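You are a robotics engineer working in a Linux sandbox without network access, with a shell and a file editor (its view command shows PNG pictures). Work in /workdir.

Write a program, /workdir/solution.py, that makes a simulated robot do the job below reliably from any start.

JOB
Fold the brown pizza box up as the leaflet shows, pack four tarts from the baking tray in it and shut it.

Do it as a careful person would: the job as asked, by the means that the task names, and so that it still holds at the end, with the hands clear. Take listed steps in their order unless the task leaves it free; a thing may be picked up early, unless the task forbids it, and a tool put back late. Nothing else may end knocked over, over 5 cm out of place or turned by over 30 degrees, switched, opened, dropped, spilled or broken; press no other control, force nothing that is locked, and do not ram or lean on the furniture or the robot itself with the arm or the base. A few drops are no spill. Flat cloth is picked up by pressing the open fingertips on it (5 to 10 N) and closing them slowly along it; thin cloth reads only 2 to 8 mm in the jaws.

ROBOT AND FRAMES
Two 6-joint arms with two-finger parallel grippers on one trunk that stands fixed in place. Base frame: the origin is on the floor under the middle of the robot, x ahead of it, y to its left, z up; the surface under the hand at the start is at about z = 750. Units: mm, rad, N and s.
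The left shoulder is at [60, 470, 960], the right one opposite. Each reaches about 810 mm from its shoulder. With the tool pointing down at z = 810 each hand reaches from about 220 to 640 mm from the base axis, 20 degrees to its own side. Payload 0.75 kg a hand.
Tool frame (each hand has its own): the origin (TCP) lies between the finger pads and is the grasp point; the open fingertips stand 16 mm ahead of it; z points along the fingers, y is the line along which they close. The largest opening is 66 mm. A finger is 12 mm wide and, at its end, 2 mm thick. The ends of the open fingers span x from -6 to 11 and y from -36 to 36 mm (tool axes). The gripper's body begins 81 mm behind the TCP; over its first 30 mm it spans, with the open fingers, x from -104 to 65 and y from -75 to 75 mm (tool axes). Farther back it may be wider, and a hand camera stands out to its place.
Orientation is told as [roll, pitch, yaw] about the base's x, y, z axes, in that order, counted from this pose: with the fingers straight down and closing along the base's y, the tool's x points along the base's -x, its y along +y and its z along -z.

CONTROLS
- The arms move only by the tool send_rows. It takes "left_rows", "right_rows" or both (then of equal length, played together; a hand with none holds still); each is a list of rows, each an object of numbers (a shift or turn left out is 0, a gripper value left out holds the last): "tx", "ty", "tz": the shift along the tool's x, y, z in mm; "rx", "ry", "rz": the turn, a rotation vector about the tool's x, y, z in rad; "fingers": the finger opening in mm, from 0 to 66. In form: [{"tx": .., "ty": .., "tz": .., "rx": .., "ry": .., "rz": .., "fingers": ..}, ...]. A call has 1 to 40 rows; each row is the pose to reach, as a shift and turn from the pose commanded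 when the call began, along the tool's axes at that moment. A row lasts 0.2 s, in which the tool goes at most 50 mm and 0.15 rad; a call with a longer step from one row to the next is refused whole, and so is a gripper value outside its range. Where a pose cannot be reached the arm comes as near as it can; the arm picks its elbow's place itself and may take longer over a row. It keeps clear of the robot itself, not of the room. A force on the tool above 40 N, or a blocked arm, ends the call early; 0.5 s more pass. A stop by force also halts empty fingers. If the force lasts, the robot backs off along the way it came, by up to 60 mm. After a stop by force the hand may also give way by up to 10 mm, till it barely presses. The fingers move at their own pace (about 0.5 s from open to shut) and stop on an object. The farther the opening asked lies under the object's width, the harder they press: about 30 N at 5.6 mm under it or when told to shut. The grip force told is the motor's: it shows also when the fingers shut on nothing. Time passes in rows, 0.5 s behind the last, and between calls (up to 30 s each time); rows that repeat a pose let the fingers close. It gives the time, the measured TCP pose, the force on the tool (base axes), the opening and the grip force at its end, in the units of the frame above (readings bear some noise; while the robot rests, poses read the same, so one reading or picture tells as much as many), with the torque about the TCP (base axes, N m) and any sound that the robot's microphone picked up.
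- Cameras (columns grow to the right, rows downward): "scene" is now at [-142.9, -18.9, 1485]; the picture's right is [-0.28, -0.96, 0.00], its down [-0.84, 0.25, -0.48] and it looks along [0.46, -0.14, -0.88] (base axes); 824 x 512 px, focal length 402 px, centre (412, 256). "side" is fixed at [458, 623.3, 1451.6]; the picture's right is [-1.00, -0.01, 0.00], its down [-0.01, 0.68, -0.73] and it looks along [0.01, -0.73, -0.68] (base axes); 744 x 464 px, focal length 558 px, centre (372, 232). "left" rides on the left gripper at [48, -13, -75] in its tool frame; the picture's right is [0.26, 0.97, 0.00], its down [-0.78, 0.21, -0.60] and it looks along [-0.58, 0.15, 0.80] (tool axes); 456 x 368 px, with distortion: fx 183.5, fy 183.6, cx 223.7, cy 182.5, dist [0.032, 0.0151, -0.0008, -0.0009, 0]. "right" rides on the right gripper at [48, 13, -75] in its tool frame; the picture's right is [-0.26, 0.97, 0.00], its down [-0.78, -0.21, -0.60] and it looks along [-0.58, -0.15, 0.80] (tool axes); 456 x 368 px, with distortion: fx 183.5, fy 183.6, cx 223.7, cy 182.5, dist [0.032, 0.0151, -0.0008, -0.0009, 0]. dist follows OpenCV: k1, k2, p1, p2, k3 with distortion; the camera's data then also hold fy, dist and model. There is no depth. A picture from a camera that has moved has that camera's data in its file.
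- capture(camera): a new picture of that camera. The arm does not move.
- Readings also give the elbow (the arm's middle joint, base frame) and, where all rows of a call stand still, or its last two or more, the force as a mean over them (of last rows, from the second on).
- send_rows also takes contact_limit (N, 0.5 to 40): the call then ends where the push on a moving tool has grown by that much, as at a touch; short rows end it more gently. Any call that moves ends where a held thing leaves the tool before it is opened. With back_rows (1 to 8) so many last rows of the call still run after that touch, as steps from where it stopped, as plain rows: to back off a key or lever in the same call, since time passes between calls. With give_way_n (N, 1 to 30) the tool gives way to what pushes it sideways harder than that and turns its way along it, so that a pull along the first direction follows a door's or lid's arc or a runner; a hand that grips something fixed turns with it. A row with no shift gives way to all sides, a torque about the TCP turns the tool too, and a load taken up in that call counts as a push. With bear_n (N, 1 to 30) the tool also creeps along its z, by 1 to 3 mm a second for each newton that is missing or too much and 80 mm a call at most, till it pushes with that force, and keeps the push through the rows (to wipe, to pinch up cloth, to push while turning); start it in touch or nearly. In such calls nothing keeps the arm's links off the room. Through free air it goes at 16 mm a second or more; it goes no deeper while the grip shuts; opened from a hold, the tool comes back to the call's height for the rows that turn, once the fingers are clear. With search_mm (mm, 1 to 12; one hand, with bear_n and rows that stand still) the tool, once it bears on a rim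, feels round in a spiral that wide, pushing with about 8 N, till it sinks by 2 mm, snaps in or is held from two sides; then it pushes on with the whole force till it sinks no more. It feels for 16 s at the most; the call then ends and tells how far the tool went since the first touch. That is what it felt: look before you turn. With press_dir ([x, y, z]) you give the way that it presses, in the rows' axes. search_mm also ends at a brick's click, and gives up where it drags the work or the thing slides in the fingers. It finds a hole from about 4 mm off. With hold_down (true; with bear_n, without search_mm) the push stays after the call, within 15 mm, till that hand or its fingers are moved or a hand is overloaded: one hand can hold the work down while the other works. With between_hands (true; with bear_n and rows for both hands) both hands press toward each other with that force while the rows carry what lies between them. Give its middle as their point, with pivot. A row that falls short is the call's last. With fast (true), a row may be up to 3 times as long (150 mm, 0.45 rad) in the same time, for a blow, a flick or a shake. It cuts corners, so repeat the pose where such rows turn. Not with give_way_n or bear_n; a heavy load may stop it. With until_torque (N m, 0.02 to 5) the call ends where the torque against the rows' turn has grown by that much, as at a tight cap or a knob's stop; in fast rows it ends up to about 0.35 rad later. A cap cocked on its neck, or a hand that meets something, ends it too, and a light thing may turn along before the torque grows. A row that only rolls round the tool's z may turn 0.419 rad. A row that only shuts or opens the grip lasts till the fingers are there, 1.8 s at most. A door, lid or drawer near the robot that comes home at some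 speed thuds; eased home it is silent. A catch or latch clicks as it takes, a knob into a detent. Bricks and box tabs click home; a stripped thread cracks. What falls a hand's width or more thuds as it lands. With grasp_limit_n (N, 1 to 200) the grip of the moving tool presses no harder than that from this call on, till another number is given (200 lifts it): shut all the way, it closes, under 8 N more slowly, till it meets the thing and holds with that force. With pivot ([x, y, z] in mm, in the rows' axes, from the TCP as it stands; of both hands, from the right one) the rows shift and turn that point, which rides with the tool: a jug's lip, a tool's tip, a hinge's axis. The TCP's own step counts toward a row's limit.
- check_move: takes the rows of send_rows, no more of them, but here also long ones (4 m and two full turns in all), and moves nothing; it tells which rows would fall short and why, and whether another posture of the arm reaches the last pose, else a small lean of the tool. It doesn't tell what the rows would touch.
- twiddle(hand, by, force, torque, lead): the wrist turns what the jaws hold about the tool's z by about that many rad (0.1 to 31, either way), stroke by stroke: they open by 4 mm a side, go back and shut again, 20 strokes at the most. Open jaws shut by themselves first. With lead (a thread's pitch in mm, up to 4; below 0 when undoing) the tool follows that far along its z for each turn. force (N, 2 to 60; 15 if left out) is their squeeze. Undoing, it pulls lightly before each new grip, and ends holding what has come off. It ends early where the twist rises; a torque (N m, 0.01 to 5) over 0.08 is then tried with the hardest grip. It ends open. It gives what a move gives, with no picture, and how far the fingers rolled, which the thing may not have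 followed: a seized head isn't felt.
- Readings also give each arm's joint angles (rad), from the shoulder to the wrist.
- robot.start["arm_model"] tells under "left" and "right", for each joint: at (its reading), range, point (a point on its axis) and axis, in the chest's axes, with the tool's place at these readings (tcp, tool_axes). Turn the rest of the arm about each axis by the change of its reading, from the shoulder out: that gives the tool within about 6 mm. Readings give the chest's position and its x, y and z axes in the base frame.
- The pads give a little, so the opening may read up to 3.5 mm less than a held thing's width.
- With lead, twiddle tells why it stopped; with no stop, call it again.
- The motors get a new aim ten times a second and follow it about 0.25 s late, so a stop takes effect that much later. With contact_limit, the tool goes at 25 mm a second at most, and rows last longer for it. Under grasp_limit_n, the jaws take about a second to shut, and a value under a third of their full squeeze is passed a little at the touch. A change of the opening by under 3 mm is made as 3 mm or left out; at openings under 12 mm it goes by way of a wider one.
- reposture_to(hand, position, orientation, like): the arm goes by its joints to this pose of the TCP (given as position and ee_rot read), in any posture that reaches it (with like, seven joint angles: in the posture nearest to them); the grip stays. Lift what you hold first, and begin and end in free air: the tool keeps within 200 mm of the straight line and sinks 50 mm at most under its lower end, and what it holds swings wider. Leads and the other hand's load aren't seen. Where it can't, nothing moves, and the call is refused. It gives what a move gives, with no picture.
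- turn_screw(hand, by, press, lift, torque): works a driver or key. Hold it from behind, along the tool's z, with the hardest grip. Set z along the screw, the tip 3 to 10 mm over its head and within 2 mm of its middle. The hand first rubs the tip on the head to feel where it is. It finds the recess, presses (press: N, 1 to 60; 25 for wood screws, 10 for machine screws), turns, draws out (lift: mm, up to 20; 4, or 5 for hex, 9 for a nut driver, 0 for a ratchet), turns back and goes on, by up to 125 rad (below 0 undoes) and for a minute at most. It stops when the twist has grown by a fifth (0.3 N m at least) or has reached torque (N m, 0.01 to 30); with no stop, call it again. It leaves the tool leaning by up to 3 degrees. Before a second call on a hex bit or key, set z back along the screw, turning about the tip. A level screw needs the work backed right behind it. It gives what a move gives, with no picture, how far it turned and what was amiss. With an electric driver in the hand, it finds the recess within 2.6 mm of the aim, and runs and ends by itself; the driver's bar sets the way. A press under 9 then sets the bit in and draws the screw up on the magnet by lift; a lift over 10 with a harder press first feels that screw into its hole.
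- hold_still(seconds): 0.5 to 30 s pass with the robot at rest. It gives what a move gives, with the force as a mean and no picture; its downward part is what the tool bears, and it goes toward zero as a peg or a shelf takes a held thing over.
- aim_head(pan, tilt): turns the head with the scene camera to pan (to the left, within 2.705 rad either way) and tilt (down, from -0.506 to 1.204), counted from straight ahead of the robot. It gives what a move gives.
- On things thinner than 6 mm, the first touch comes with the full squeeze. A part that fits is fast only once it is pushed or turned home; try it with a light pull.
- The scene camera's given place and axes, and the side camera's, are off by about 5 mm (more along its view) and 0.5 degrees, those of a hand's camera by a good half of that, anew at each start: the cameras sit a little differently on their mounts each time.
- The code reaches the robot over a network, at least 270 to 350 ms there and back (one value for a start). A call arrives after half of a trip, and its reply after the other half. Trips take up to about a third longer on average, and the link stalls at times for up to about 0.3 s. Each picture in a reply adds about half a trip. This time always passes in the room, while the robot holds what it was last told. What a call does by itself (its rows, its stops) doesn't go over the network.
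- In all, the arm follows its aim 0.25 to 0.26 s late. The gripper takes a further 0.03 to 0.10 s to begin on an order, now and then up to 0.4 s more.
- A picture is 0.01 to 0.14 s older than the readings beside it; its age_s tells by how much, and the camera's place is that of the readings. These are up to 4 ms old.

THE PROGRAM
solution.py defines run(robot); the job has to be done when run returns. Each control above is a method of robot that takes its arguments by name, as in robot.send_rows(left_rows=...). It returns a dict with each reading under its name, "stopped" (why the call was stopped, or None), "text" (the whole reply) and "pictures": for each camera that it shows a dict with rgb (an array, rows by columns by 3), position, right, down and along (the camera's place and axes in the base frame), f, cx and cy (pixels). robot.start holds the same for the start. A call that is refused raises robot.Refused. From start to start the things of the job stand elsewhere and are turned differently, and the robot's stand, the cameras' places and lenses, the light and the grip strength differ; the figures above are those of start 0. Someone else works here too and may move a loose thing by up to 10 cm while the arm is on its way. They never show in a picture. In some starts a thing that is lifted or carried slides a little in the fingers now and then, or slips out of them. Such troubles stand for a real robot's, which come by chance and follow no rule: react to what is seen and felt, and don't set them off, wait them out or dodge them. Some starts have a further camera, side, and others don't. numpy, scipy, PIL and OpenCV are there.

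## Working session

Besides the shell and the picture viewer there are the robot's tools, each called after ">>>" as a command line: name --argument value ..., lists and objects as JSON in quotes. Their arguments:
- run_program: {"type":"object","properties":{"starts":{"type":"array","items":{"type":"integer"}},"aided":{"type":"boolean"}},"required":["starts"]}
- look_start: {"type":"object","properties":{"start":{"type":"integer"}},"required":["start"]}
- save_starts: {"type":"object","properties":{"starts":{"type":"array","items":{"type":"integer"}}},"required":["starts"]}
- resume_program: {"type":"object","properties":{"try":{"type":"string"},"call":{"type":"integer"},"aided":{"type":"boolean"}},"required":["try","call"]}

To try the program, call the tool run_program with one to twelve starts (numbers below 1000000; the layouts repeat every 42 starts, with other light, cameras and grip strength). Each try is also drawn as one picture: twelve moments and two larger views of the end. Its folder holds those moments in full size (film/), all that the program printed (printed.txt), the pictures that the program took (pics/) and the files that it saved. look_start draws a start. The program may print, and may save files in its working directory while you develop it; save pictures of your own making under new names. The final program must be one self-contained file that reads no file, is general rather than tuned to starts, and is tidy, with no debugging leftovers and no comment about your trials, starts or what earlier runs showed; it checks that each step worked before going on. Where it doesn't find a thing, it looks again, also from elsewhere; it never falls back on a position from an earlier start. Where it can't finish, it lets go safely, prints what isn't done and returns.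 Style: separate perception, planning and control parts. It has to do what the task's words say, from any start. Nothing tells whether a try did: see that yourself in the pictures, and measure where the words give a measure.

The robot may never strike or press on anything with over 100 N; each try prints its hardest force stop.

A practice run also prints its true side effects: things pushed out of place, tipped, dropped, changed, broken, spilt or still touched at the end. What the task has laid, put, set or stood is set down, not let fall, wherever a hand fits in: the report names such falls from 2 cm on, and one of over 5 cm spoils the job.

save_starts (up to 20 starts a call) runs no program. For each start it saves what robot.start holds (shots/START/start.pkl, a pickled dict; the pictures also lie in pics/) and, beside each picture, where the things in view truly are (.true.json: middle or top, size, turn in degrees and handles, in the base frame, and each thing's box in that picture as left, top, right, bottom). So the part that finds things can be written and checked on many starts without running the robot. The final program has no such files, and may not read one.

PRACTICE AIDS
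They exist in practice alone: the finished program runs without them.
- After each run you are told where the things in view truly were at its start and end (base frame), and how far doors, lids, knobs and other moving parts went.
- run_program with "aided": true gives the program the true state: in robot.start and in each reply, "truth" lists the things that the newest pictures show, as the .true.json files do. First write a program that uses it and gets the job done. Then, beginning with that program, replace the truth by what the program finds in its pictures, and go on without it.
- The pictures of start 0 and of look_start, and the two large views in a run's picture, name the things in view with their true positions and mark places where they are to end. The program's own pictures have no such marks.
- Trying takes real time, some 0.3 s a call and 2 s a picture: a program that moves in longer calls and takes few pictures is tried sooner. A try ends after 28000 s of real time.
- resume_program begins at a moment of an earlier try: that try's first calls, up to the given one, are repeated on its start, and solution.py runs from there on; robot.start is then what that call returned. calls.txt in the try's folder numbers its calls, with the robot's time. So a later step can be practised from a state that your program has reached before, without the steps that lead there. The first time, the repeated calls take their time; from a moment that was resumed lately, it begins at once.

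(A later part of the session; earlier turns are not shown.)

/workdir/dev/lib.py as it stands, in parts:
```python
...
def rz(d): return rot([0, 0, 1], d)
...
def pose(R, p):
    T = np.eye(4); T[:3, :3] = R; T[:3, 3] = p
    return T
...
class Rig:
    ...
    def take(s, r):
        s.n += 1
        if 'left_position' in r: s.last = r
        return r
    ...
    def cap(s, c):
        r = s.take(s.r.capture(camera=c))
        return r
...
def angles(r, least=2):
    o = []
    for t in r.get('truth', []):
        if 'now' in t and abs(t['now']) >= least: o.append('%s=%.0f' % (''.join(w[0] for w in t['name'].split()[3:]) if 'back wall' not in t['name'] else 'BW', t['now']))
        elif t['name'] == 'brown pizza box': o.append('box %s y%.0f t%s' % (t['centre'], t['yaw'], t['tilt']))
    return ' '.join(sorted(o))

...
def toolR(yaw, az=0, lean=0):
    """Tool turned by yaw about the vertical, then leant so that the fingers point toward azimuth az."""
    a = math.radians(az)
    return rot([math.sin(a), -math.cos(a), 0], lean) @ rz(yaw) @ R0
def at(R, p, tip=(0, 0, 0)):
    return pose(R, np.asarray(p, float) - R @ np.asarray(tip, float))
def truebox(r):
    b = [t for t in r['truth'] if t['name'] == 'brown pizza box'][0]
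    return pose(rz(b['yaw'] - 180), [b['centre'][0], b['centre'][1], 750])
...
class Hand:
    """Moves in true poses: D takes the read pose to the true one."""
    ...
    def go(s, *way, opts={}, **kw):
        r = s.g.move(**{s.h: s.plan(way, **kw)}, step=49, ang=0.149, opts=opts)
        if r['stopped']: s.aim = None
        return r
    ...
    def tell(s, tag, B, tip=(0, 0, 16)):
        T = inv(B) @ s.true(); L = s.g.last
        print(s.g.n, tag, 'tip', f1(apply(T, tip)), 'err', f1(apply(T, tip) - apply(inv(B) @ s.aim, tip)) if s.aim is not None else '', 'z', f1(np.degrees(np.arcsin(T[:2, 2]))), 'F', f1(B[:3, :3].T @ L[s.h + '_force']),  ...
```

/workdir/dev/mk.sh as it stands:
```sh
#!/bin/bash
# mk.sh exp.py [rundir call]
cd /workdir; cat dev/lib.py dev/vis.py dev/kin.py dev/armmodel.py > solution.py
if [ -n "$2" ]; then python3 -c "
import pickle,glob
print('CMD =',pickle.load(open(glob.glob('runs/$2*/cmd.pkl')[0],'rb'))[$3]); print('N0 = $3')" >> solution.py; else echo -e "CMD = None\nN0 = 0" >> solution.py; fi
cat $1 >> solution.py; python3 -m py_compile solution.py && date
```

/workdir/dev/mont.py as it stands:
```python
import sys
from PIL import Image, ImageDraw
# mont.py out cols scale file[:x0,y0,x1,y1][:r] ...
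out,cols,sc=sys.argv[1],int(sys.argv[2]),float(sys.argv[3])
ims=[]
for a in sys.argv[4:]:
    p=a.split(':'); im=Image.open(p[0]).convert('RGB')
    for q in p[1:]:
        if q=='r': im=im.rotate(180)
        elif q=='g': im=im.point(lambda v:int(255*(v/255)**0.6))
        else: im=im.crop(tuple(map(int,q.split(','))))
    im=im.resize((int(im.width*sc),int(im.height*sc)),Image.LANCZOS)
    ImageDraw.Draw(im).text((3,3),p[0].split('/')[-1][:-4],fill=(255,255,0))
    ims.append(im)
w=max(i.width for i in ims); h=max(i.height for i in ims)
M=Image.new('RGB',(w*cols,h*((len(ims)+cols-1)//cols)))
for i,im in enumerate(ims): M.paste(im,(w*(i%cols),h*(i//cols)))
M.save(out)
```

>>> resume_program --try "006_start2" --call 36 --aided true

```text
start 2: the program ran to its end; ended at 91 s after 14 calls; force stops 0; side effects: none; picture: runs/008_start2/film.png
truly, at the start (base frame, mm): brown pizza box middle [375.0, -146.0, 751.0], turned 164.0 degrees; tart middle [459.0, 284.0, 764.0], turned 160.0 degrees; brown pizza box inside top [374.0, -148.0, 753.0], turned 164.0 degrees; tart middle [390.0, 187.0, 764.0], turned 10.0 degrees; tart middle [376.0, 270.0, 764.0], turned 110.0 degrees; tart middle [473.0, 201.0, 764.0], turned 60.0 degrees; brown pizza box right side middle [268.0, -115.0, 751.0], turned to 0.0 degrees (shut 90.0, open 0.0); brown pizza box front wall middle [407.0, -35.0, 751.0], turned to -0.0 degrees (shut 90.0, open 0.0); brown pizza box right front ear middle [301.0, -2.0, 751.0], turned to -0.0 degrees (shut 90.0, open 0.0); brown pizza box wall top middle [415.0, -9.0, 751.0], turned to -0.0 degrees (shut 90.0, open 0.0); brown pizza box inner wall middle [422.0, 17.0, 751.0], turned to 0.0 degrees (shut 90.0, open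 0.0); brown pizza box back wall middle [342.0, -257.0, 751.0], turned to -0.0 degrees (shut 90.0, open 0.0); brown pizza box left side middle [481.0, -177.0, 751.0], turned to 0.0 degrees (shut 90.0, open 0.0); brown pizza box right back ear middle [236.0, -226.0, 751.0], turned to 0.0 degrees (shut 90.0, open 0.0); brown pizza box left front ear middle [514.0, -64.0, 751.0], turned to -0.0 degrees (shut 90.0, open 0.0); baking tray middle [424.0, 236.0, 754.0], turned 10.0 degrees
truly, at the end (base frame, mm): brown pizza box middle [384.0, -149.0, 752.0], turned 164.0 degrees; tart middle [459.0, 284.0, 764.0], turned 160.0 degrees; brown pizza box inside top [384.0, -151.0, 753.0], turned 164.0 degrees; tart middle [390.0, 187.0, 764.0], turned 10.0 degrees; tart middle [376.0, 270.0, 764.0], turned 110.0 degrees; tart middle [473.0, 201.0, 764.0], turned 60.0 degrees; brown pizza box right side middle [279.0, -119.0, 760.0], turned to 20.3 degrees (shut 90.0, open 0.0); brown pizza box right front ear middle [311.0, -6.0, 760.0], turned to -0.0 degrees (shut 90.0, open 0.0); brown pizza box right back ear middle [248.0, -230.0, 760.0], turned to 0.0 degrees (shut 90.0, open 0.0); brown pizza box front wall middle [416.0, -38.0, 752.0], turned to 0.3 degrees (shut 90.0, open 0.0); brown pizza box back wall middle [352.0, -260.0, 752.0], turned to -0.0 degrees (shut 90.0, open 0.0); brown pizza box wall top middle [423.0, -11.0, 752.0], turned to -0.0 degrees (shut 90.0, open 0.0); brown pizza box inner wall middle [431.0, 14.0, 752.0], turned to -0.0 degrees (shut 90.0, open 0.0); brown pizza box left side middle [490.0, -179.0, 752.0], turned to 0.0 degrees (shut 90.0, open 0.0); brown pizza box right lid wing middle [224.0, -342.0, 752.0], turned to 0.0 degrees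 (shut 90.0, open 0.0); brown pizza box left front ear middle [523.0, -67.0, 752.0], turned to 0.4 degrees (shut 90.0, open 0.0)
truly, parts that move: brown pizza box right side turns from 90 (shut) to 0 (open) degrees: 0 at the start, 0 to 47 on the way, 20.3 at the end; brown pizza box front wall turns from 90 (shut) to 0 (open) degrees: -0 at the start, -0 to 0.4 on the way, 0.3 at the end; brown pizza box right front ear turns from 90 (shut) to 0 (open) degrees: -0 at the start, -0 to -0 on the way, -0 at the end; brown pizza box wall top turns from 90 (shut) to 0 (open) degrees: -0 at the start, -0 to -0 on the way, -0 at the end; brown pizza box inner wall turns from 90 (shut) to 0 (open) degrees: 0 at the start, 0 to 0 on the way, -0 at the end; brown pizza box back wall turns from 90 (shut) to 0 (open) degrees: -0 at the start, -0 to 0.1 on the way, -0 at the end; brown pizza box left side turns from 90 (shut) to 0 (open) degrees: 0 at the start, 0 to 0 on the way, 0 at the end; brown pizza box right back ear turns from 90 (shut) to 0 (open) degrees: 0 at the start, 0 to 0.1 on the way, 0 at the end
37 lift1 tip [-77.5 2.4 5.2] err [-1.9 2.4 0.3] z [-12.0 -0.1] F [-3.2 -2.9 13.4] w 57.7 g 9.4
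    box [375.0, -146.0, 751.0] y164 t0 rs=18
39 rel1 tip [-76.2 0.6 3.5] err [-1.7 0.6 0.5] z [0.3 0.2] F [1.1 3.8 5.4] w 65.9 g 0.0
    box [377.0, -146.0, 751.0] y164 t0 rs=3
41 lift2 tip [-80.9 4.6 8.5] err [-4.6 4.6 -0.2] z [-31.4 -0.1] F [-3.7 0.7 11.7] w 50.7 g 4.4
    box [376.0, -146.0, 751.0] y164 t0 rs=39
43 rel2 tip [-80.3 -0.0 3.7] err [-5.3 -0.0 0.7] z [-0.3 -0.1] F [-1.3 0.9 9.0] w 65.1 g 0.1
    box [378.0, -148.0, 751.0] y164 t0 rs=15
45 lift3 tip [-85.0 4.1 8.8] err [-8.6 4.1 -0.0] z [-31.7 -0.7] F [-4.6 -2.1 14.0] w 44.5 g 3.0
    box [378.0, -146.0, 751.0] y165 t0 rs=47
47 rel3 tip [-80.5 0.4 3.4] err [-5.8 0.4 0.4] z [-0.3 -0.1] F [-1.6 1.3 8.1] w 65.5 g 0.2
    box [384.0, -149.0, 751.0] y164 t0 rs=20
49 up tip [-75.5 0.4 58.5] err [-1.0 0.4 -1.5] z [0.2 -0.1] F [0.1 -0.8 -1.4] w 65.9 g 0.1
    box [384.0, -149.0, 752.0] y164 t0 rs=20
```

```bash
cd /workdir; cat > dev/e8.py <<'E'
def exp(g):
    B = pose(rz(-16), [384, -149, 750])
    R = Hand(g, 'right', [1, 2.8, 0, 1.6, 0.4, -4.6])
    pin = lambda roll, w, x=-76.5, z=3: B @ at(toolR(90, 180, roll), [x, 0, z + max(roll, 0) / 7], (0, -w / 2, 16))
    o = dict(push=[0, 0, -9], tip=(0, -30, 16), ang=0.08)
    def say(t): R.tell(t, B, (0, -g.last['right_width'] / 2, 16)); print('   ', angles(g.cap('right')))
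    R.go(pin(1, 66, z=10), pin(1, 66), step=15); R.go(pin(1, 66), **o)
    R.go(*[(pin(1, 58), 51)] * 4, (pin(20, 52), 47), (pin(45, 48), 42), **o); say('lift4')
    R.go((pin(45, 55), 66), (pin(45, 66), 66), (pin(45, 66), 66), pin(1, 66), **o); say('rel4')
    R.go(*[(pin(1, 52), 46)] * 4, (pin(20, 44), 38), (pin(35, 36), 30), **o); say('lift5')
    R.go((pin(30, 30), 24), (pin(25, 22), 16), (pin(20, 14), 8), (pin(20, 8), 3), (pin(20, 8), 3), **o); say('close5')
    R.go((pin(20, 20), 40), (pin(20, 40), 66), (pin(20, 66), 66), pin(1, 66), **o); say('rel5')
E
dev/mk.sh dev/e8.py 008 49
```

```text
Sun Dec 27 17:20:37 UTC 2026
```

>>> resume_program --try "008_start2" --call 49 --aided true

```text
start 2: the program ran to its end; ended at 113 s after 12 calls; force stops 0; side effects: tart box right side is still touched; picture: runs/009_start2/film.png
truly, at the start (base frame, mm): brown pizza box middle [375.0, -146.0, 751.0], turned 164.0 degrees; tart middle [459.0, 284.0, 764.0], turned 160.0 degrees; brown pizza box inside top [374.0, -148.0, 753.0], turned 164.0 degrees; tart middle [390.0, 187.0, 764.0], turned 10.0 degrees; tart middle [376.0, 270.0, 764.0], turned 110.0 degrees; tart middle [473.0, 201.0, 764.0], turned 60.0 degrees; brown pizza box right side middle [268.0, -115.0, 751.0], turned to 0.0 degrees (shut 90.0, open 0.0); brown pizza box front wall middle [407.0, -35.0, 751.0], turned to -0.0 degrees (shut 90.0, open 0.0); brown pizza box right front ear middle [301.0, -2.0, 751.0], turned to -0.0 degrees (shut 90.0, open 0.0); brown pizza box wall top middle [415.0, -9.0, 751.0], turned to -0.0 degrees (shut 90.0, open 0.0); brown pizza box inner wall middle [422.0, 17.0, 751.0], turned to 0.0 degrees (shut 90.0, open 0.0); brown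 pizza box back wall middle [342.0, -257.0, 751.0], turned to -0.0 degrees (shut 90.0, open 0.0); brown pizza box left side middle [481.0, -177.0, 751.0], turned to 0.0 degrees (shut 90.0, open 0.0); brown pizza box right back ear middle [236.0, -226.0, 751.0], turned to 0.0 degrees (shut 90.0, open 0.0); brown pizza box left front ear middle [514.0, -64.0, 751.0], turned to -0.0 degrees (shut 90.0, open 0.0); baking tray middle [424.0, 236.0, 754.0], turned 10.0 degrees
truly, at the end (base frame, mm): brown pizza box middle [397.0, -152.0, 752.0], turned 163.0 degrees; tart middle [459.0, 284.0, 764.0], turned 160.0 degrees; brown pizza box inside top [396.0, -153.0, 753.0], turned 163.0 degrees; tart middle [390.0, 187.0, 764.0], turned 10.0 degrees; tart middle [376.0, 270.0, 764.0], turned 110.0 degrees; tart middle [473.0, 201.0, 764.0], turned 60.0 degrees; brown pizza box right side middle [300.0, -123.0, 771.0], turned to 54.2 degrees (shut 90.0, open 0.0); brown pizza box right back ear middle [268.0, -234.0, 771.0], turned to 0.0 degrees (shut 90.0, open 0.0); brown pizza box right front ear middle [334.0, -10.0, 771.0], turned to -0.0 degrees (shut 90.0, open 0.0); brown pizza box back wall middle [364.0, -263.0, 752.0], turned to -0.0 degrees (shut 90.0, open 0.0); brown pizza box front wall middle [430.0, -41.0, 752.0], turned to 0.1 degrees (shut 90.0, open 0.0); brown pizza box wall top middle [437.0, -14.0, 752.0], turned to -0.1 degrees (shut 90.0, open 0.0); brown pizza box inner wall middle [445.0, 11.0, 752.0], turned to -0.0 degrees (shut 90.0, open 0.0); brown pizza box left side middle [503.0, -183.0, 752.0], turned to 0.2 degrees (shut 90.0, open 0.0); brown pizza box right lid wing middle [235.0, -343.0, 752.0], turned to 0.1 degrees (shut 90.0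, open 0.0); brown pizza box lid middle [332.0, -369.0, 751.0], turned to 0.0 degrees (shut 90.0, open 0.0)
truly, parts that move: brown pizza box right side turns from 90 (shut) to 0 (open) degrees: 0 at the start, 0 to 102.4 on the way, 54.2 at the end; brown pizza box front wall turns from 90 (shut) to 0 (open) degrees: -0 at the start, -0 to 0.5 on the way, 0.1 at the end; brown pizza box right front ear turns from 90 (shut) to 0 (open) degrees: -0 at the start, -0 to -0 on the way, -0 at the end; brown pizza box wall top turns from 90 (shut) to 0 (open) degrees: -0 at the start, -0.1 to -0 on the way, -0.1 at the end; brown pizza box inner wall turns from 90 (shut) to 0 (open) degrees: 0 at the start, 0 to 0 on the way, -0 at the end; brown pizza box back wall turns from 90 (shut) to 0 (open) degrees: -0 at the start, -0 to 0.1 on the way, -0 at the end; brown pizza box left side turns from 90 (shut) to 0 (open) degrees: 0 at the start, 0 to 0.2 on the way, 0.2 at the end; brown pizza box right back ear turns from 90 (shut) to 0 (open) degrees: 0 at the start, 0 to 0.1 on the way, 0 at the end
STOPPED stopped in row 15 (right hand): the held thing left the tool; the commanded pose is now the measured one
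52 lift4 tip [-79.2 2.2 10.8] err  z [-44.6 -0.1] F [-0.6 0.3 1.7] w 42.5 g 2.0
    box [391.0, -151.0, 751.0] y164 t0 rs=62
54 rel4 tip [-76.1 -0.1 4.2] err [0.7 -0.1 1.0] z [-0.9 0.3] F [1.6 2.8 -1.5] w 65.5 g 0.0
    box [397.0, -152.0, 751.0] y164 t0 rs=31
56 lift5 tip [-76.8 3.9 14.1] err [1.0 3.9 5.2] z [-34.0 0.5] F [-4.2 -4.9 9.2] w 32.8 g 7.9
    box [396.0, -151.0, 751.0] y164 t0 rs=68
STOPPED stopped in row 8 (right hand): the held thing left the tool; the commanded pose is now the measured one
58 close5 tip [-74.5 3.4 13.0] err  z [-19.4 0.9] F [-0.9 -1.7 2.2] w 3.9 g 4.5
    box [395.0, -151.0, 751.0] y163 t0 rs=102
60 rel5 tip [-75.7 0.1 3.9] err [0.8 0.1 0.7] z [-1.0 -0.1] F [1.6 3.9 -1.4] w 65.9 g 0.4
    box [397.0, -152.0, 752.0] y163 t0 rs=54
```

```bash
cd /workdir; ls runs; R=runs/009_start2; P=$R/pics; python3 dev/mont.py v/m.png 3 1.0 $(ls $P/*.png | tail -5 | sed 's/$/:g/')
```

```text
002_start0
003_start2
004_start2
005_start2
006_start2
007_start2
008_start2
009_start2
```

View /workdir/v/m.png

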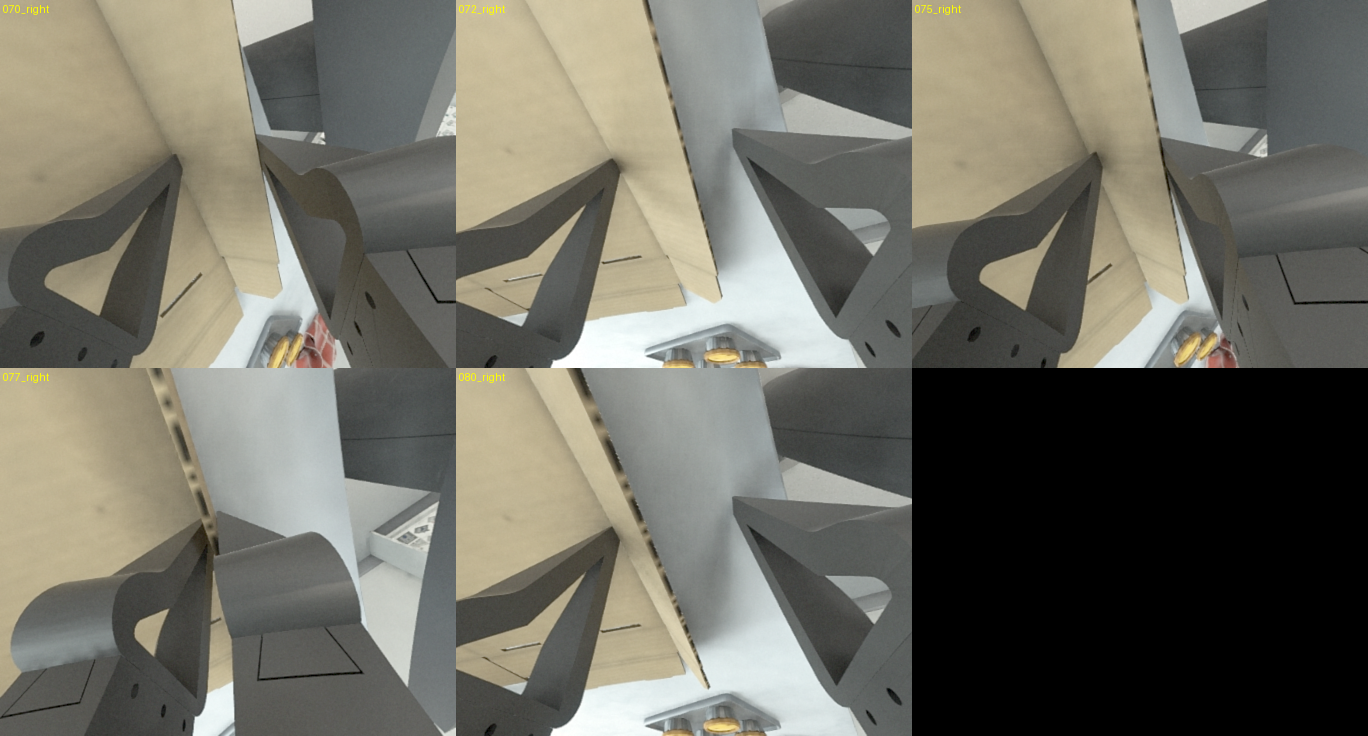

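```bash
cd /workdir; cat > dev/e9.py <<'E'
def exp(g):
    B = pose(rz(-17), [395, -151, 750])
    R = Hand(g, 'right', [1, 2.8, 0, 1.6, 0.4, -4.6])
    def grip(roll, r=10, side=0):   # tool turned about the crease, tips r up the wall, shifted by side toward the inside
        return B @ at(toolR(90, 180, roll), [-86.5, 0, 1.4], (0, side, 16 + r))
    def say(t): R.tell(t, B); print('   ', angles(g.cap('right')))
    R.go((grip(20, 12), 0), (grip(20, 12), 0), (grip(50, 12), 0), ang=0.08); say('over')
    R.go((grip(50, 12, -6), 15), (grip(0, 12, -25), 66), (grip(0, 12, -25), 66)); say('rel')
    B = truebox(g.cap('right'))
    R.go((grip(0, 12, -12), 30), (grip(0, 12), 0), (grip(0, 12), 0), (grip(50, 12), 0), ang=0.08); say('over')
    g.take(g.r.hold_still(seconds=12))
    R.go((grip(50, 12, -6), 15), (grip(0, 12, -25), 66), (grip(0, 12, -25), 66)); say('rel after hold')
    B = truebox(g.cap('right'))
    R.go((grip(0, 12, -12), 30), (grip(0, 12), 0), (grip(0, 12), 0), (grip(50, 12), 0), ang=0.08); say('over')
    def out(th, roll, w, r=36):
        a = math.radians(th)
        return (B @ at(toolR(90, 180, roll), [-86.5 - r * math.cos(a) - 1.4 * math.sin(a), 0, 1.4 + r * math.sin(a) - 1.4 * math.cos(a)], (0, w / 2, 16)), w)
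    R.go(out(140, 50, 9, 12), out(140, 50, 9, 12), out(140, 50, 9), out(142, 40, 18), out(145, 20, 30), out(150, 0, 40), step=8, ang=0.08); say('one finger')
    R.go(out(165, -8, 40), out(175, -8, 40), step=5); say('flat')
    R.go(out(150, 0, 40), out(120, 0, 66, 44), out(90, 0, 66, 70), step=10); say('rel')
    g.take(g.r.hold_still(seconds=15)); say('later')
E
dev/mk.sh dev/e9.py 009 58
```

```text
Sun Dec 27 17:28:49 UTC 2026
```

>>> resume_program --try "009_start2" --call 58 --aided true

```text
start 2: the program ran to its end; ended at 169 s after 21 calls; force stops 0; side effects: none; picture: runs/010_start2/film.png
truly, at the start (base frame, mm): brown pizza box middle [375.0, -146.0, 751.0], turned 164.0 degrees; tart middle [459.0, 284.0, 764.0], turned 160.0 degrees; brown pizza box inside top [374.0, -148.0, 753.0], turned 164.0 degrees; tart middle [390.0, 187.0, 764.0], turned 10.0 degrees; tart middle [376.0, 270.0, 764.0], turned 110.0 degrees; tart middle [473.0, 201.0, 764.0], turned 60.0 degrees; brown pizza box right side middle [268.0, -115.0, 751.0], turned to 0.0 degrees (shut 90.0, open 0.0); brown pizza box front wall middle [407.0, -35.0, 751.0], turned to -0.0 degrees (shut 90.0, open 0.0); brown pizza box right front ear middle [301.0, -2.0, 751.0], turned to -0.0 degrees (shut 90.0, open 0.0); brown pizza box wall top middle [415.0, -9.0, 751.0], turned to -0.0 degrees (shut 90.0, open 0.0); brown pizza box inner wall middle [422.0, 17.0, 751.0], turned to 0.0 degrees (shut 90.0, open 0.0); brown pizza box back wall middle [342.0, -257.0, 751.0], turned to -0.0 degrees (shut 90.0, open 0.0); brown pizza box left side middle [481.0, -177.0, 751.0], turned to 0.0 degrees (shut 90.0, open 0.0); brown pizza box right back ear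 middle [236.0, -226.0, 751.0], turned to 0.0 degrees (shut 90.0, open 0.0); brown pizza box left front ear middle [514.0, -64.0, 751.0], turned to -0.0 degrees (shut 90.0, open 0.0); baking tray middle [424.0, 236.0, 754.0], turned 10.0 degrees
truly, at the end (base frame, mm): brown pizza box middle [450.0, -171.0, 752.0], turned 162.0 degrees; tart middle [459.0, 284.0, 764.0], turned 160.0 degrees; brown pizza box inside top [449.0, -173.0, 753.0], turned 162.0 degrees; tart middle [390.0, 187.0, 764.0], turned 10.0 degrees; tart middle [376.0, 270.0, 764.0], turned 110.0 degrees; tart middle [473.0, 201.0, 764.0], turned 60.0 degrees; brown pizza box right side middle [365.0, -144.0, 775.0], turned to 82.6 degrees (shut 90.0, open 0.0); brown pizza box right front ear middle [400.0, -32.0, 775.0], turned to -0.8 degrees (shut 90.0, open 0.0); brown pizza box right back ear middle [329.0, -253.0, 775.0], turned to -0.8 degrees (shut 90.0, open 0.0); brown pizza box front wall middle [485.0, -61.0, 752.0], turned to 0.1 degrees (shut 90.0, open 0.0); brown pizza box back wall middle [415.0, -281.0, 751.0], turned to -0.0 degrees (shut 90.0, open 0.0); brown pizza box wall top middle [494.0, -35.0, 752.0], turned to -0.1 degrees (shut 90.0, open 0.0); brown pizza box inner wall middle [502.0, -9.0, 752.0], turned to -0.0 degrees (shut 90.0, open 0.0); brown pizza box left side middle [555.0, -205.0, 752.0], turned to 0.9 degrees (shut 90.0, open 0.0); brown pizza box left front ear middle [591.0, -93.0, 752.0], turned to 0.2 degrees (shut 90.0, open 0.0); brown pizza box left back ear middle [520.0, -314.0, 752.0], turned to 0.2 degrees (shut 90.0, open 0.0)
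truly, parts that move: brown pizza box right side turns from 90 (shut) to 0 (open) degrees: 0 at the start, 0 to 138.8 on the way, 82.6 at the end; brown pizza box front wall turns from 90 (shut) to 0 (open) degrees: -0 at the start, -0 to 0.5 on the way, 0.1 at the end; brown pizza box right front ear turns from 90 (shut) to 0 (open) degrees: -0 at the start, -6.3 to -0 on the way, -0.8 at the end; brown pizza box wall top turns from 90 (shut) to 0 (open) degrees: -0 at the start, -0.1 to -0 on the way, -0.1 at the end; brown pizza box inner wall turns from 90 (shut) to 0 (open) degrees: 0 at the start, 0 to 0 on the way, -0 at the end; brown pizza box back wall turns from 90 (shut) to 0 (open) degrees: -0 at the start, -0.4 to 0.1 on the way, -0 at the end; brown pizza box left side turns from 90 (shut) to 0 (open) degrees: 0 at the start, 0 to 1.2 on the way, 0.9 at the end; brown pizza box right back ear turns from 90 (shut) to 0 (open) degrees: 0 at the start, -6.5 to 0 on the way, -0.8 at the end
59 over tip [-73.0 4.3 15.3] err [4.3 4.3 6.2] z [-49.4 0.9] F [-2.6 -3.5 1.3] w 3.9 g 5.4
    box [402.0, -152.0, 752.0] y163 t0 rs=132
61 rel tip [-110.6 4.1 18.7] err [0.9 4.1 5.3] z [0.4 1.0] F [0.8 4.3 -1.7] w 65.9 g 0.2
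    box [409.0, -152.0, 751.0] y162 t0 rs=68
64 over tip [-68.4 7.5 22.4] err [8.9 7.5 13.3] z [-49.1 2.1] F [0.4 -1.3 8.8] w 2.0 g 32.0
    box [410.0, -153.0, 751.0] y162 t0 rbe=-3 rfe=-3 rs=138
67 rel after hold tip [-110.4 3.5 18.9] err [1.1 3.5 5.5] z [0.5 0.9] F [2.3 4.2 -1.3] w 65.9 g 0.1
    box [413.0, -154.0, 751.0] y162 t0 rs=82
70 over tip [-70.2 6.9 21.6] err [7.1 6.9 12.5] z [-49.3 2.0] F [-0.0 -1.6 6.0] w 2.0 g 32.0
    box [413.0, -156.0, 751.0] y162 t0 rbe=-3 rfe=-3 rs=138
72 one finger tip [-37.9 4.5 26.5] err [-1.8 4.5 5.9] z [0.3 1.0] F [2.1 3.5 -1.5] w 39.8 g 0.2
    box [442.0, -168.0, 752.0] y161 t0 rs=94
74 flat tip [-31.6 5.6 15.9] err [-0.7 5.6 7.2] z [8.3 1.1] F [-1.1 -0.8 2.6] w 39.8 g 0.2
    box [450.0, -171.0, 751.0] y162 t0 rs=87
76 rel tip [-54.9 2.5 77.1] err [-0.0 2.5 5.7] z [0.5 0.8] F [1.8 4.2 -2.8] w 65.5 g 0.1
    box [450.0, -171.0, 752.0] y162 t0 rs=83
78 later tip [-55.7 1.2 78.9] err [-0.8 1.2 7.5] z [0.5 0.8] F [1.0 2.0 -0.6] w 65.5 g 0.1
    box [450.0, -171.0, 752.0] y162 t0 rs=83
```

```bash
cd /workdir; ls; ls dev runs; wc -l dev/*.py; cat dev/lib.py
```

```text
__pycache__
dev
pics
runs
shots
solution.py
start0
v
dev:
armmodel.py
e1.py
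e2.py
e3.py
e4.py
e5.py
e6.py
e7.py
e8.py
e9.py
kin.py
lib.py
mk.sh
model0.py
mont.py
summ.py
t1.py
t2.py
t3.py
util.py
vis.py

runs:
002_start0
003_start2
004_start2
005_start2
006_start2
007_start2
008_start2
009_start2
010_start2
    1 dev/armmodel.py
   21 dev/e1.py
   15 dev/e2.py
   11 dev/e3.py
   21 dev/e4.py
   16 dev/e5.py
   18 dev/e6.py
   14 dev/e7.py
   12 dev/e8.py
   21 dev/e9.py
   27 dev/kin.py
  149 dev/lib.py
    3 dev/model0.py
   18 dev/mont.py
   12 dev/summ.py
   16 dev/t1.py
   13 dev/t2.py
   36 dev/t3.py
   35 dev/util.py
  161 dev/vis.py
  620 total
import math, time, pickle
import numpy as np
import cv2
from scipy.spatial.transform import Rotation as Rot

R0 = np.diag([-1.0, 1.0, -1.0])
def rot(axis, deg):
    a = np.asarray(axis, float)
    return Rot.from_rotvec(a / np.linalg.norm(a) * math.radians(deg)).as_matrix()
def rz(d): return rot([0, 0, 1], d)
def ry(d): return rot([0, 1, 0], d)
def rx(d): return rot([1, 0, 0], d)
def pose(R, p):
    T = np.eye(4); T[:3, :3] = R; T[:3, 3] = p
    return T
def inv(T):
    return pose(T[:3, :3].T, -T[:3, :3].T @ T[:3, 3])
def rpy2R(r): return Rot.from_euler('xyz', r).as_matrix() @ R0
def R2rpy(R): return Rot.from_matrix(R @ R0).as_euler('xyz')
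def rv(R): return Rot.from_matrix(R).as_rotvec()
def lerp(A, B, t):
    return pose(A[:3, :3] @ Rot.from_rotvec(rv(A[:3, :3].T @ B[:3, :3]) * t).as_matrix(), A[:3, 3] + t * (B[:3, 3] - A[:3, 3]))
def f1(v): return '[' + ' '.join('%.1f' % x for x in np.ravel(v)) + ']'

class Rig:
    def __init__(s, robot, cmd=None):
        s.r = robot; s.last = robot.start; s.n = 0
        s.cmd = {h: s.meas(h) for h in ('left', 'right')}
        if cmd: s.cmd.update({h: np.array(T) for h, T in cmd.items()})
    def meas(s, h):
        return pose(rpy2R(s.last[h + '_ee_rot']), s.last[h + '_position'])
    def take(s, r):
        s.n += 1
        if 'left_position' in r: s.last = r
        return r
    def jump(s, h, T):
        r = s.take(s.r.reposture_to(hand=h, position=[float(x) for x in T[:3, 3]], orientation=[float(x) for x in R2rpy(T[:3, :3])]))
        s.cmd[h] = T.copy()
        return r
    def path(s, h, way, step, ang):
        out = []; A = s.cmd[h]
        for w in way:
            B, f = w if isinstance(w, tuple) else (w, None)
            n = max(1, math.ceil(np.linalg.norm(B[:3, 3] - A[:3, 3]) / step), math.ceil(np.linalg.norm(rv(A[:3, :3].T @ B[:3, :3])) / ang))
            out += [(lerp(A, B, (i + 1) / n), f) for i in range(n)]
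            A = B
        return out
    def move(s, step=30, ang=0.12, opts={}, **ways):
        P = {h: s.path(h, w if isinstance(w, list) else [w], step, ang) for h, w in ways.items()}
        n = max(len(p) for p in P.values())
        for p in P.values(): p += [p[-1]] * (n - len(p))
        for k in range(0, n, 40):
            a = {}
            for h, p in P.items():
                rows = []
                for T, f in p[k:k + 40]:
                    D = inv(s.cmd[h]) @ T; w = rv(D[:3, :3])
                    row = dict(zip(('tx', 'ty', 'tz', 'rx', 'ry', 'rz'), map(float, (*D[:3, 3], *w))))
                    if f is not None: row['fingers'] = float(f)
                    rows.append(row)
                a[h + '_rows'] = rows
            r = s.take(s.r.send_rows(**a, **opts))
            for h, p in P.items(): s.cmd[h] = p[k:k + 40][-1][0]
            if r['stopped']:
                print('STOPPED', r['stopped'])
                for h in P: s.cmd[h] = s.meas(h)
                return r
        return r
    def cap(s, c):
        r = s.take(s.r.capture(camera=c))
        return r
    def show(s, tag, hs=('left', 'right')):
        for h in hs:
            M = s.meas(h); C = s.cmd[h]
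            print(s.n, tag, h, 't', s.last['time'], 'pos', f1(M[:3, 3]), 'err', f1(M[:3, 3] - C[:3, 3]), 'rot', f1(np.degrees(rv(M[:3, :3] @ C[:3, :3].T))), 'F', f1(s.last[h + '_force']), 'w', s.last[h + '_width'])
def angles(r, least=2):
    o = []
    for t in r.get('truth', []):
        if 'now' in t and abs(t['now']) >= least: o.append('%s=%.0f' % (''.join(w[0] for w in t['name'].split()[3:]) if 'back wall' not in t['name'] else 'BW', t['now']))
        elif t['name'] == 'brown pizza box': o.append('box %s y%.0f t%s' % (t['centre'], t['yaw'], t['tilt']))
    return ' '.join(sorted(o))

SH = {'left': np.array([60., 470, 960]), 'right': np.array([60., -470, 960])}
def reach(h, T):
    return np.linalg.norm(T[:3, 3] - 200 * T[:3, 2] - SH[h])
def toolR(yaw, az=0, lean=0):
    """Tool turned by yaw about the vertical, then leant so that the fingers point toward azimuth az."""
    a = math.radians(az)
    return rot([math.sin(a), -math.cos(a), 0], lean) @ rz(yaw) @ R0
def at(R, p, tip=(0, 0, 0)):
    return pose(R, np.asarray(p, float) - R @ np.asarray(tip, float))
def truebox(r):
    b = [t for t in r['truth'] if t['name'] == 'brown pizza box'][0]
    return pose(rz(b['yaw'] - 180), [b['centre'][0], b['centre'][1], 750])
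def run(robot):
    g = Rig(robot, CMD); g.n = N0
    log = {}; reads = {}
    take = g.take
    def take2(r):
        log[g.n] = {h: T.tolist() for h, T in g.cmd.items()}
        reads[g.n + 1] = r
        return take(r)
    g.take = take2
    try:
        exp(g)
    finally:
        log[g.n] = {h: T.tolist() for h, T in g.cmd.items()}
        pickle.dump(log, open('cmd.pkl', 'wb')); pickle.dump(reads, open('reads.pkl', 'wb'))
KP = np.array([250., 400, 350, 40, 70, 20])
class Hand:
    """Moves in true poses: D takes the read pose to the true one."""
    def __init__(s, g, h, D=None):
        s.g = g; s.h = h; s.D = np.eye(4) if D is None else twist(np.array(D))
        s.K = Chain(MODEL[h], np.array([0, 0, 960.])); s.way = np.zeros(6); s.aim = None; s.push = np.zeros(3)
    def q(s): return np.array(s.g.last[s.h + '_joint angles'])[s.K.USED]
    def true(s): return s.g.meas(s.h) @ s.D
    def lag(s, q, way):
        T = s.K.fk(q); r = np.linalg.norm((T[:3, 3] - 150 * T[:3, 2] - SH[s.h])[:2])
        hi = np.array([4, -2, 3, 6, 5, 5]); lo = np.array([-4, -26 * r / 400, -15, -6, -6, -5])
        return ((hi + lo) / 2 + way * (hi - lo) / 2) / 1000
    def plan(s, way, step=30, ang=0.1, push=None, tip=(0, 0, 16), fresh=False):
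        A = s.true() if s.aim is None or fresh else s.aim
        q = s.K.ik(A @ inv(s.D), s.q()); out = []; P = []
        for w in way:
            B, f = w if isinstance(w, tuple) else (w, None)
            n = max(1, math.ceil(np.linalg.norm(B[:3, 3] - A[:3, 3]) / step), math.ceil(np.linalg.norm(rv(A[:3, :3].T @ B[:3, :3])) / ang))
            P += [(lerp(A, B, (i + 1) / n), f) for i in range(n)]; A = B
        push = np.zeros(3) if push is None else np.array(push, float)
        for T, f in P:
            qn = s.K.ik(T @ inv(s.D), q)
            s.way = np.clip(s.way + (qn - q) / 0.002, -1, 1); q = qn
            Tq, J = s.K.fk(q, True)
            tau = J.T @ np.r_[push, np.cross(Tq[:3, :3] @ tip, push)] / 1000
            out.append((s.K.fk(q + s.lag(q, s.way) + tau / KP), f))
        s.aim = A
        return out
    def go(s, *way, opts={}, **kw):
        r = s.g.move(**{s.h: s.plan(way, **kw)}, step=49, ang=0.149, opts=opts)
        if r['stopped']: s.aim = None
        return r
    def look(s, B, folds={}, loose={}):
        r = s.g.cap(s.h); v = View(r['pictures'][s.h]); T = s.g.meas(s.h); M = inv(v.T) @ T
        C, f, q = fit_box(v, M @ inv(T @ s.D) @ B, folds, [8, 8, 8, 4, 4, 4], M, loose)
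        if q['n'] > 40: s.D = inv(T) @ B @ inv(C) @ M; s.aim = None
        print(s.g.n, 'look', s.h, q['n'], '%.2f' % q['share'], 'D', f1(s.D[:3, 3]), f1(np.degrees(rv(s.D[:3, :3]))), 'sd', f1(np.sqrt(np.diag(q['cov']))))
        return r
    def tell(s, tag, B, tip=(0, 0, 16)):
        T = inv(B) @ s.true(); L = s.g.last
        print(s.g.n, tag, 'tip', f1(apply(T, tip)), 'err', f1(apply(T, tip) - apply(inv(B) @ s.aim, tip)) if s.aim is not None else '', 'z', f1(np.degrees(np.arcsin(T[:2, 2]))), 'F', f1(B[:3, :3].T @ L[s.h + '_force']), 'w', L[s.h + '_width'], 'g', L[s.h + '_grasp_force'])
```

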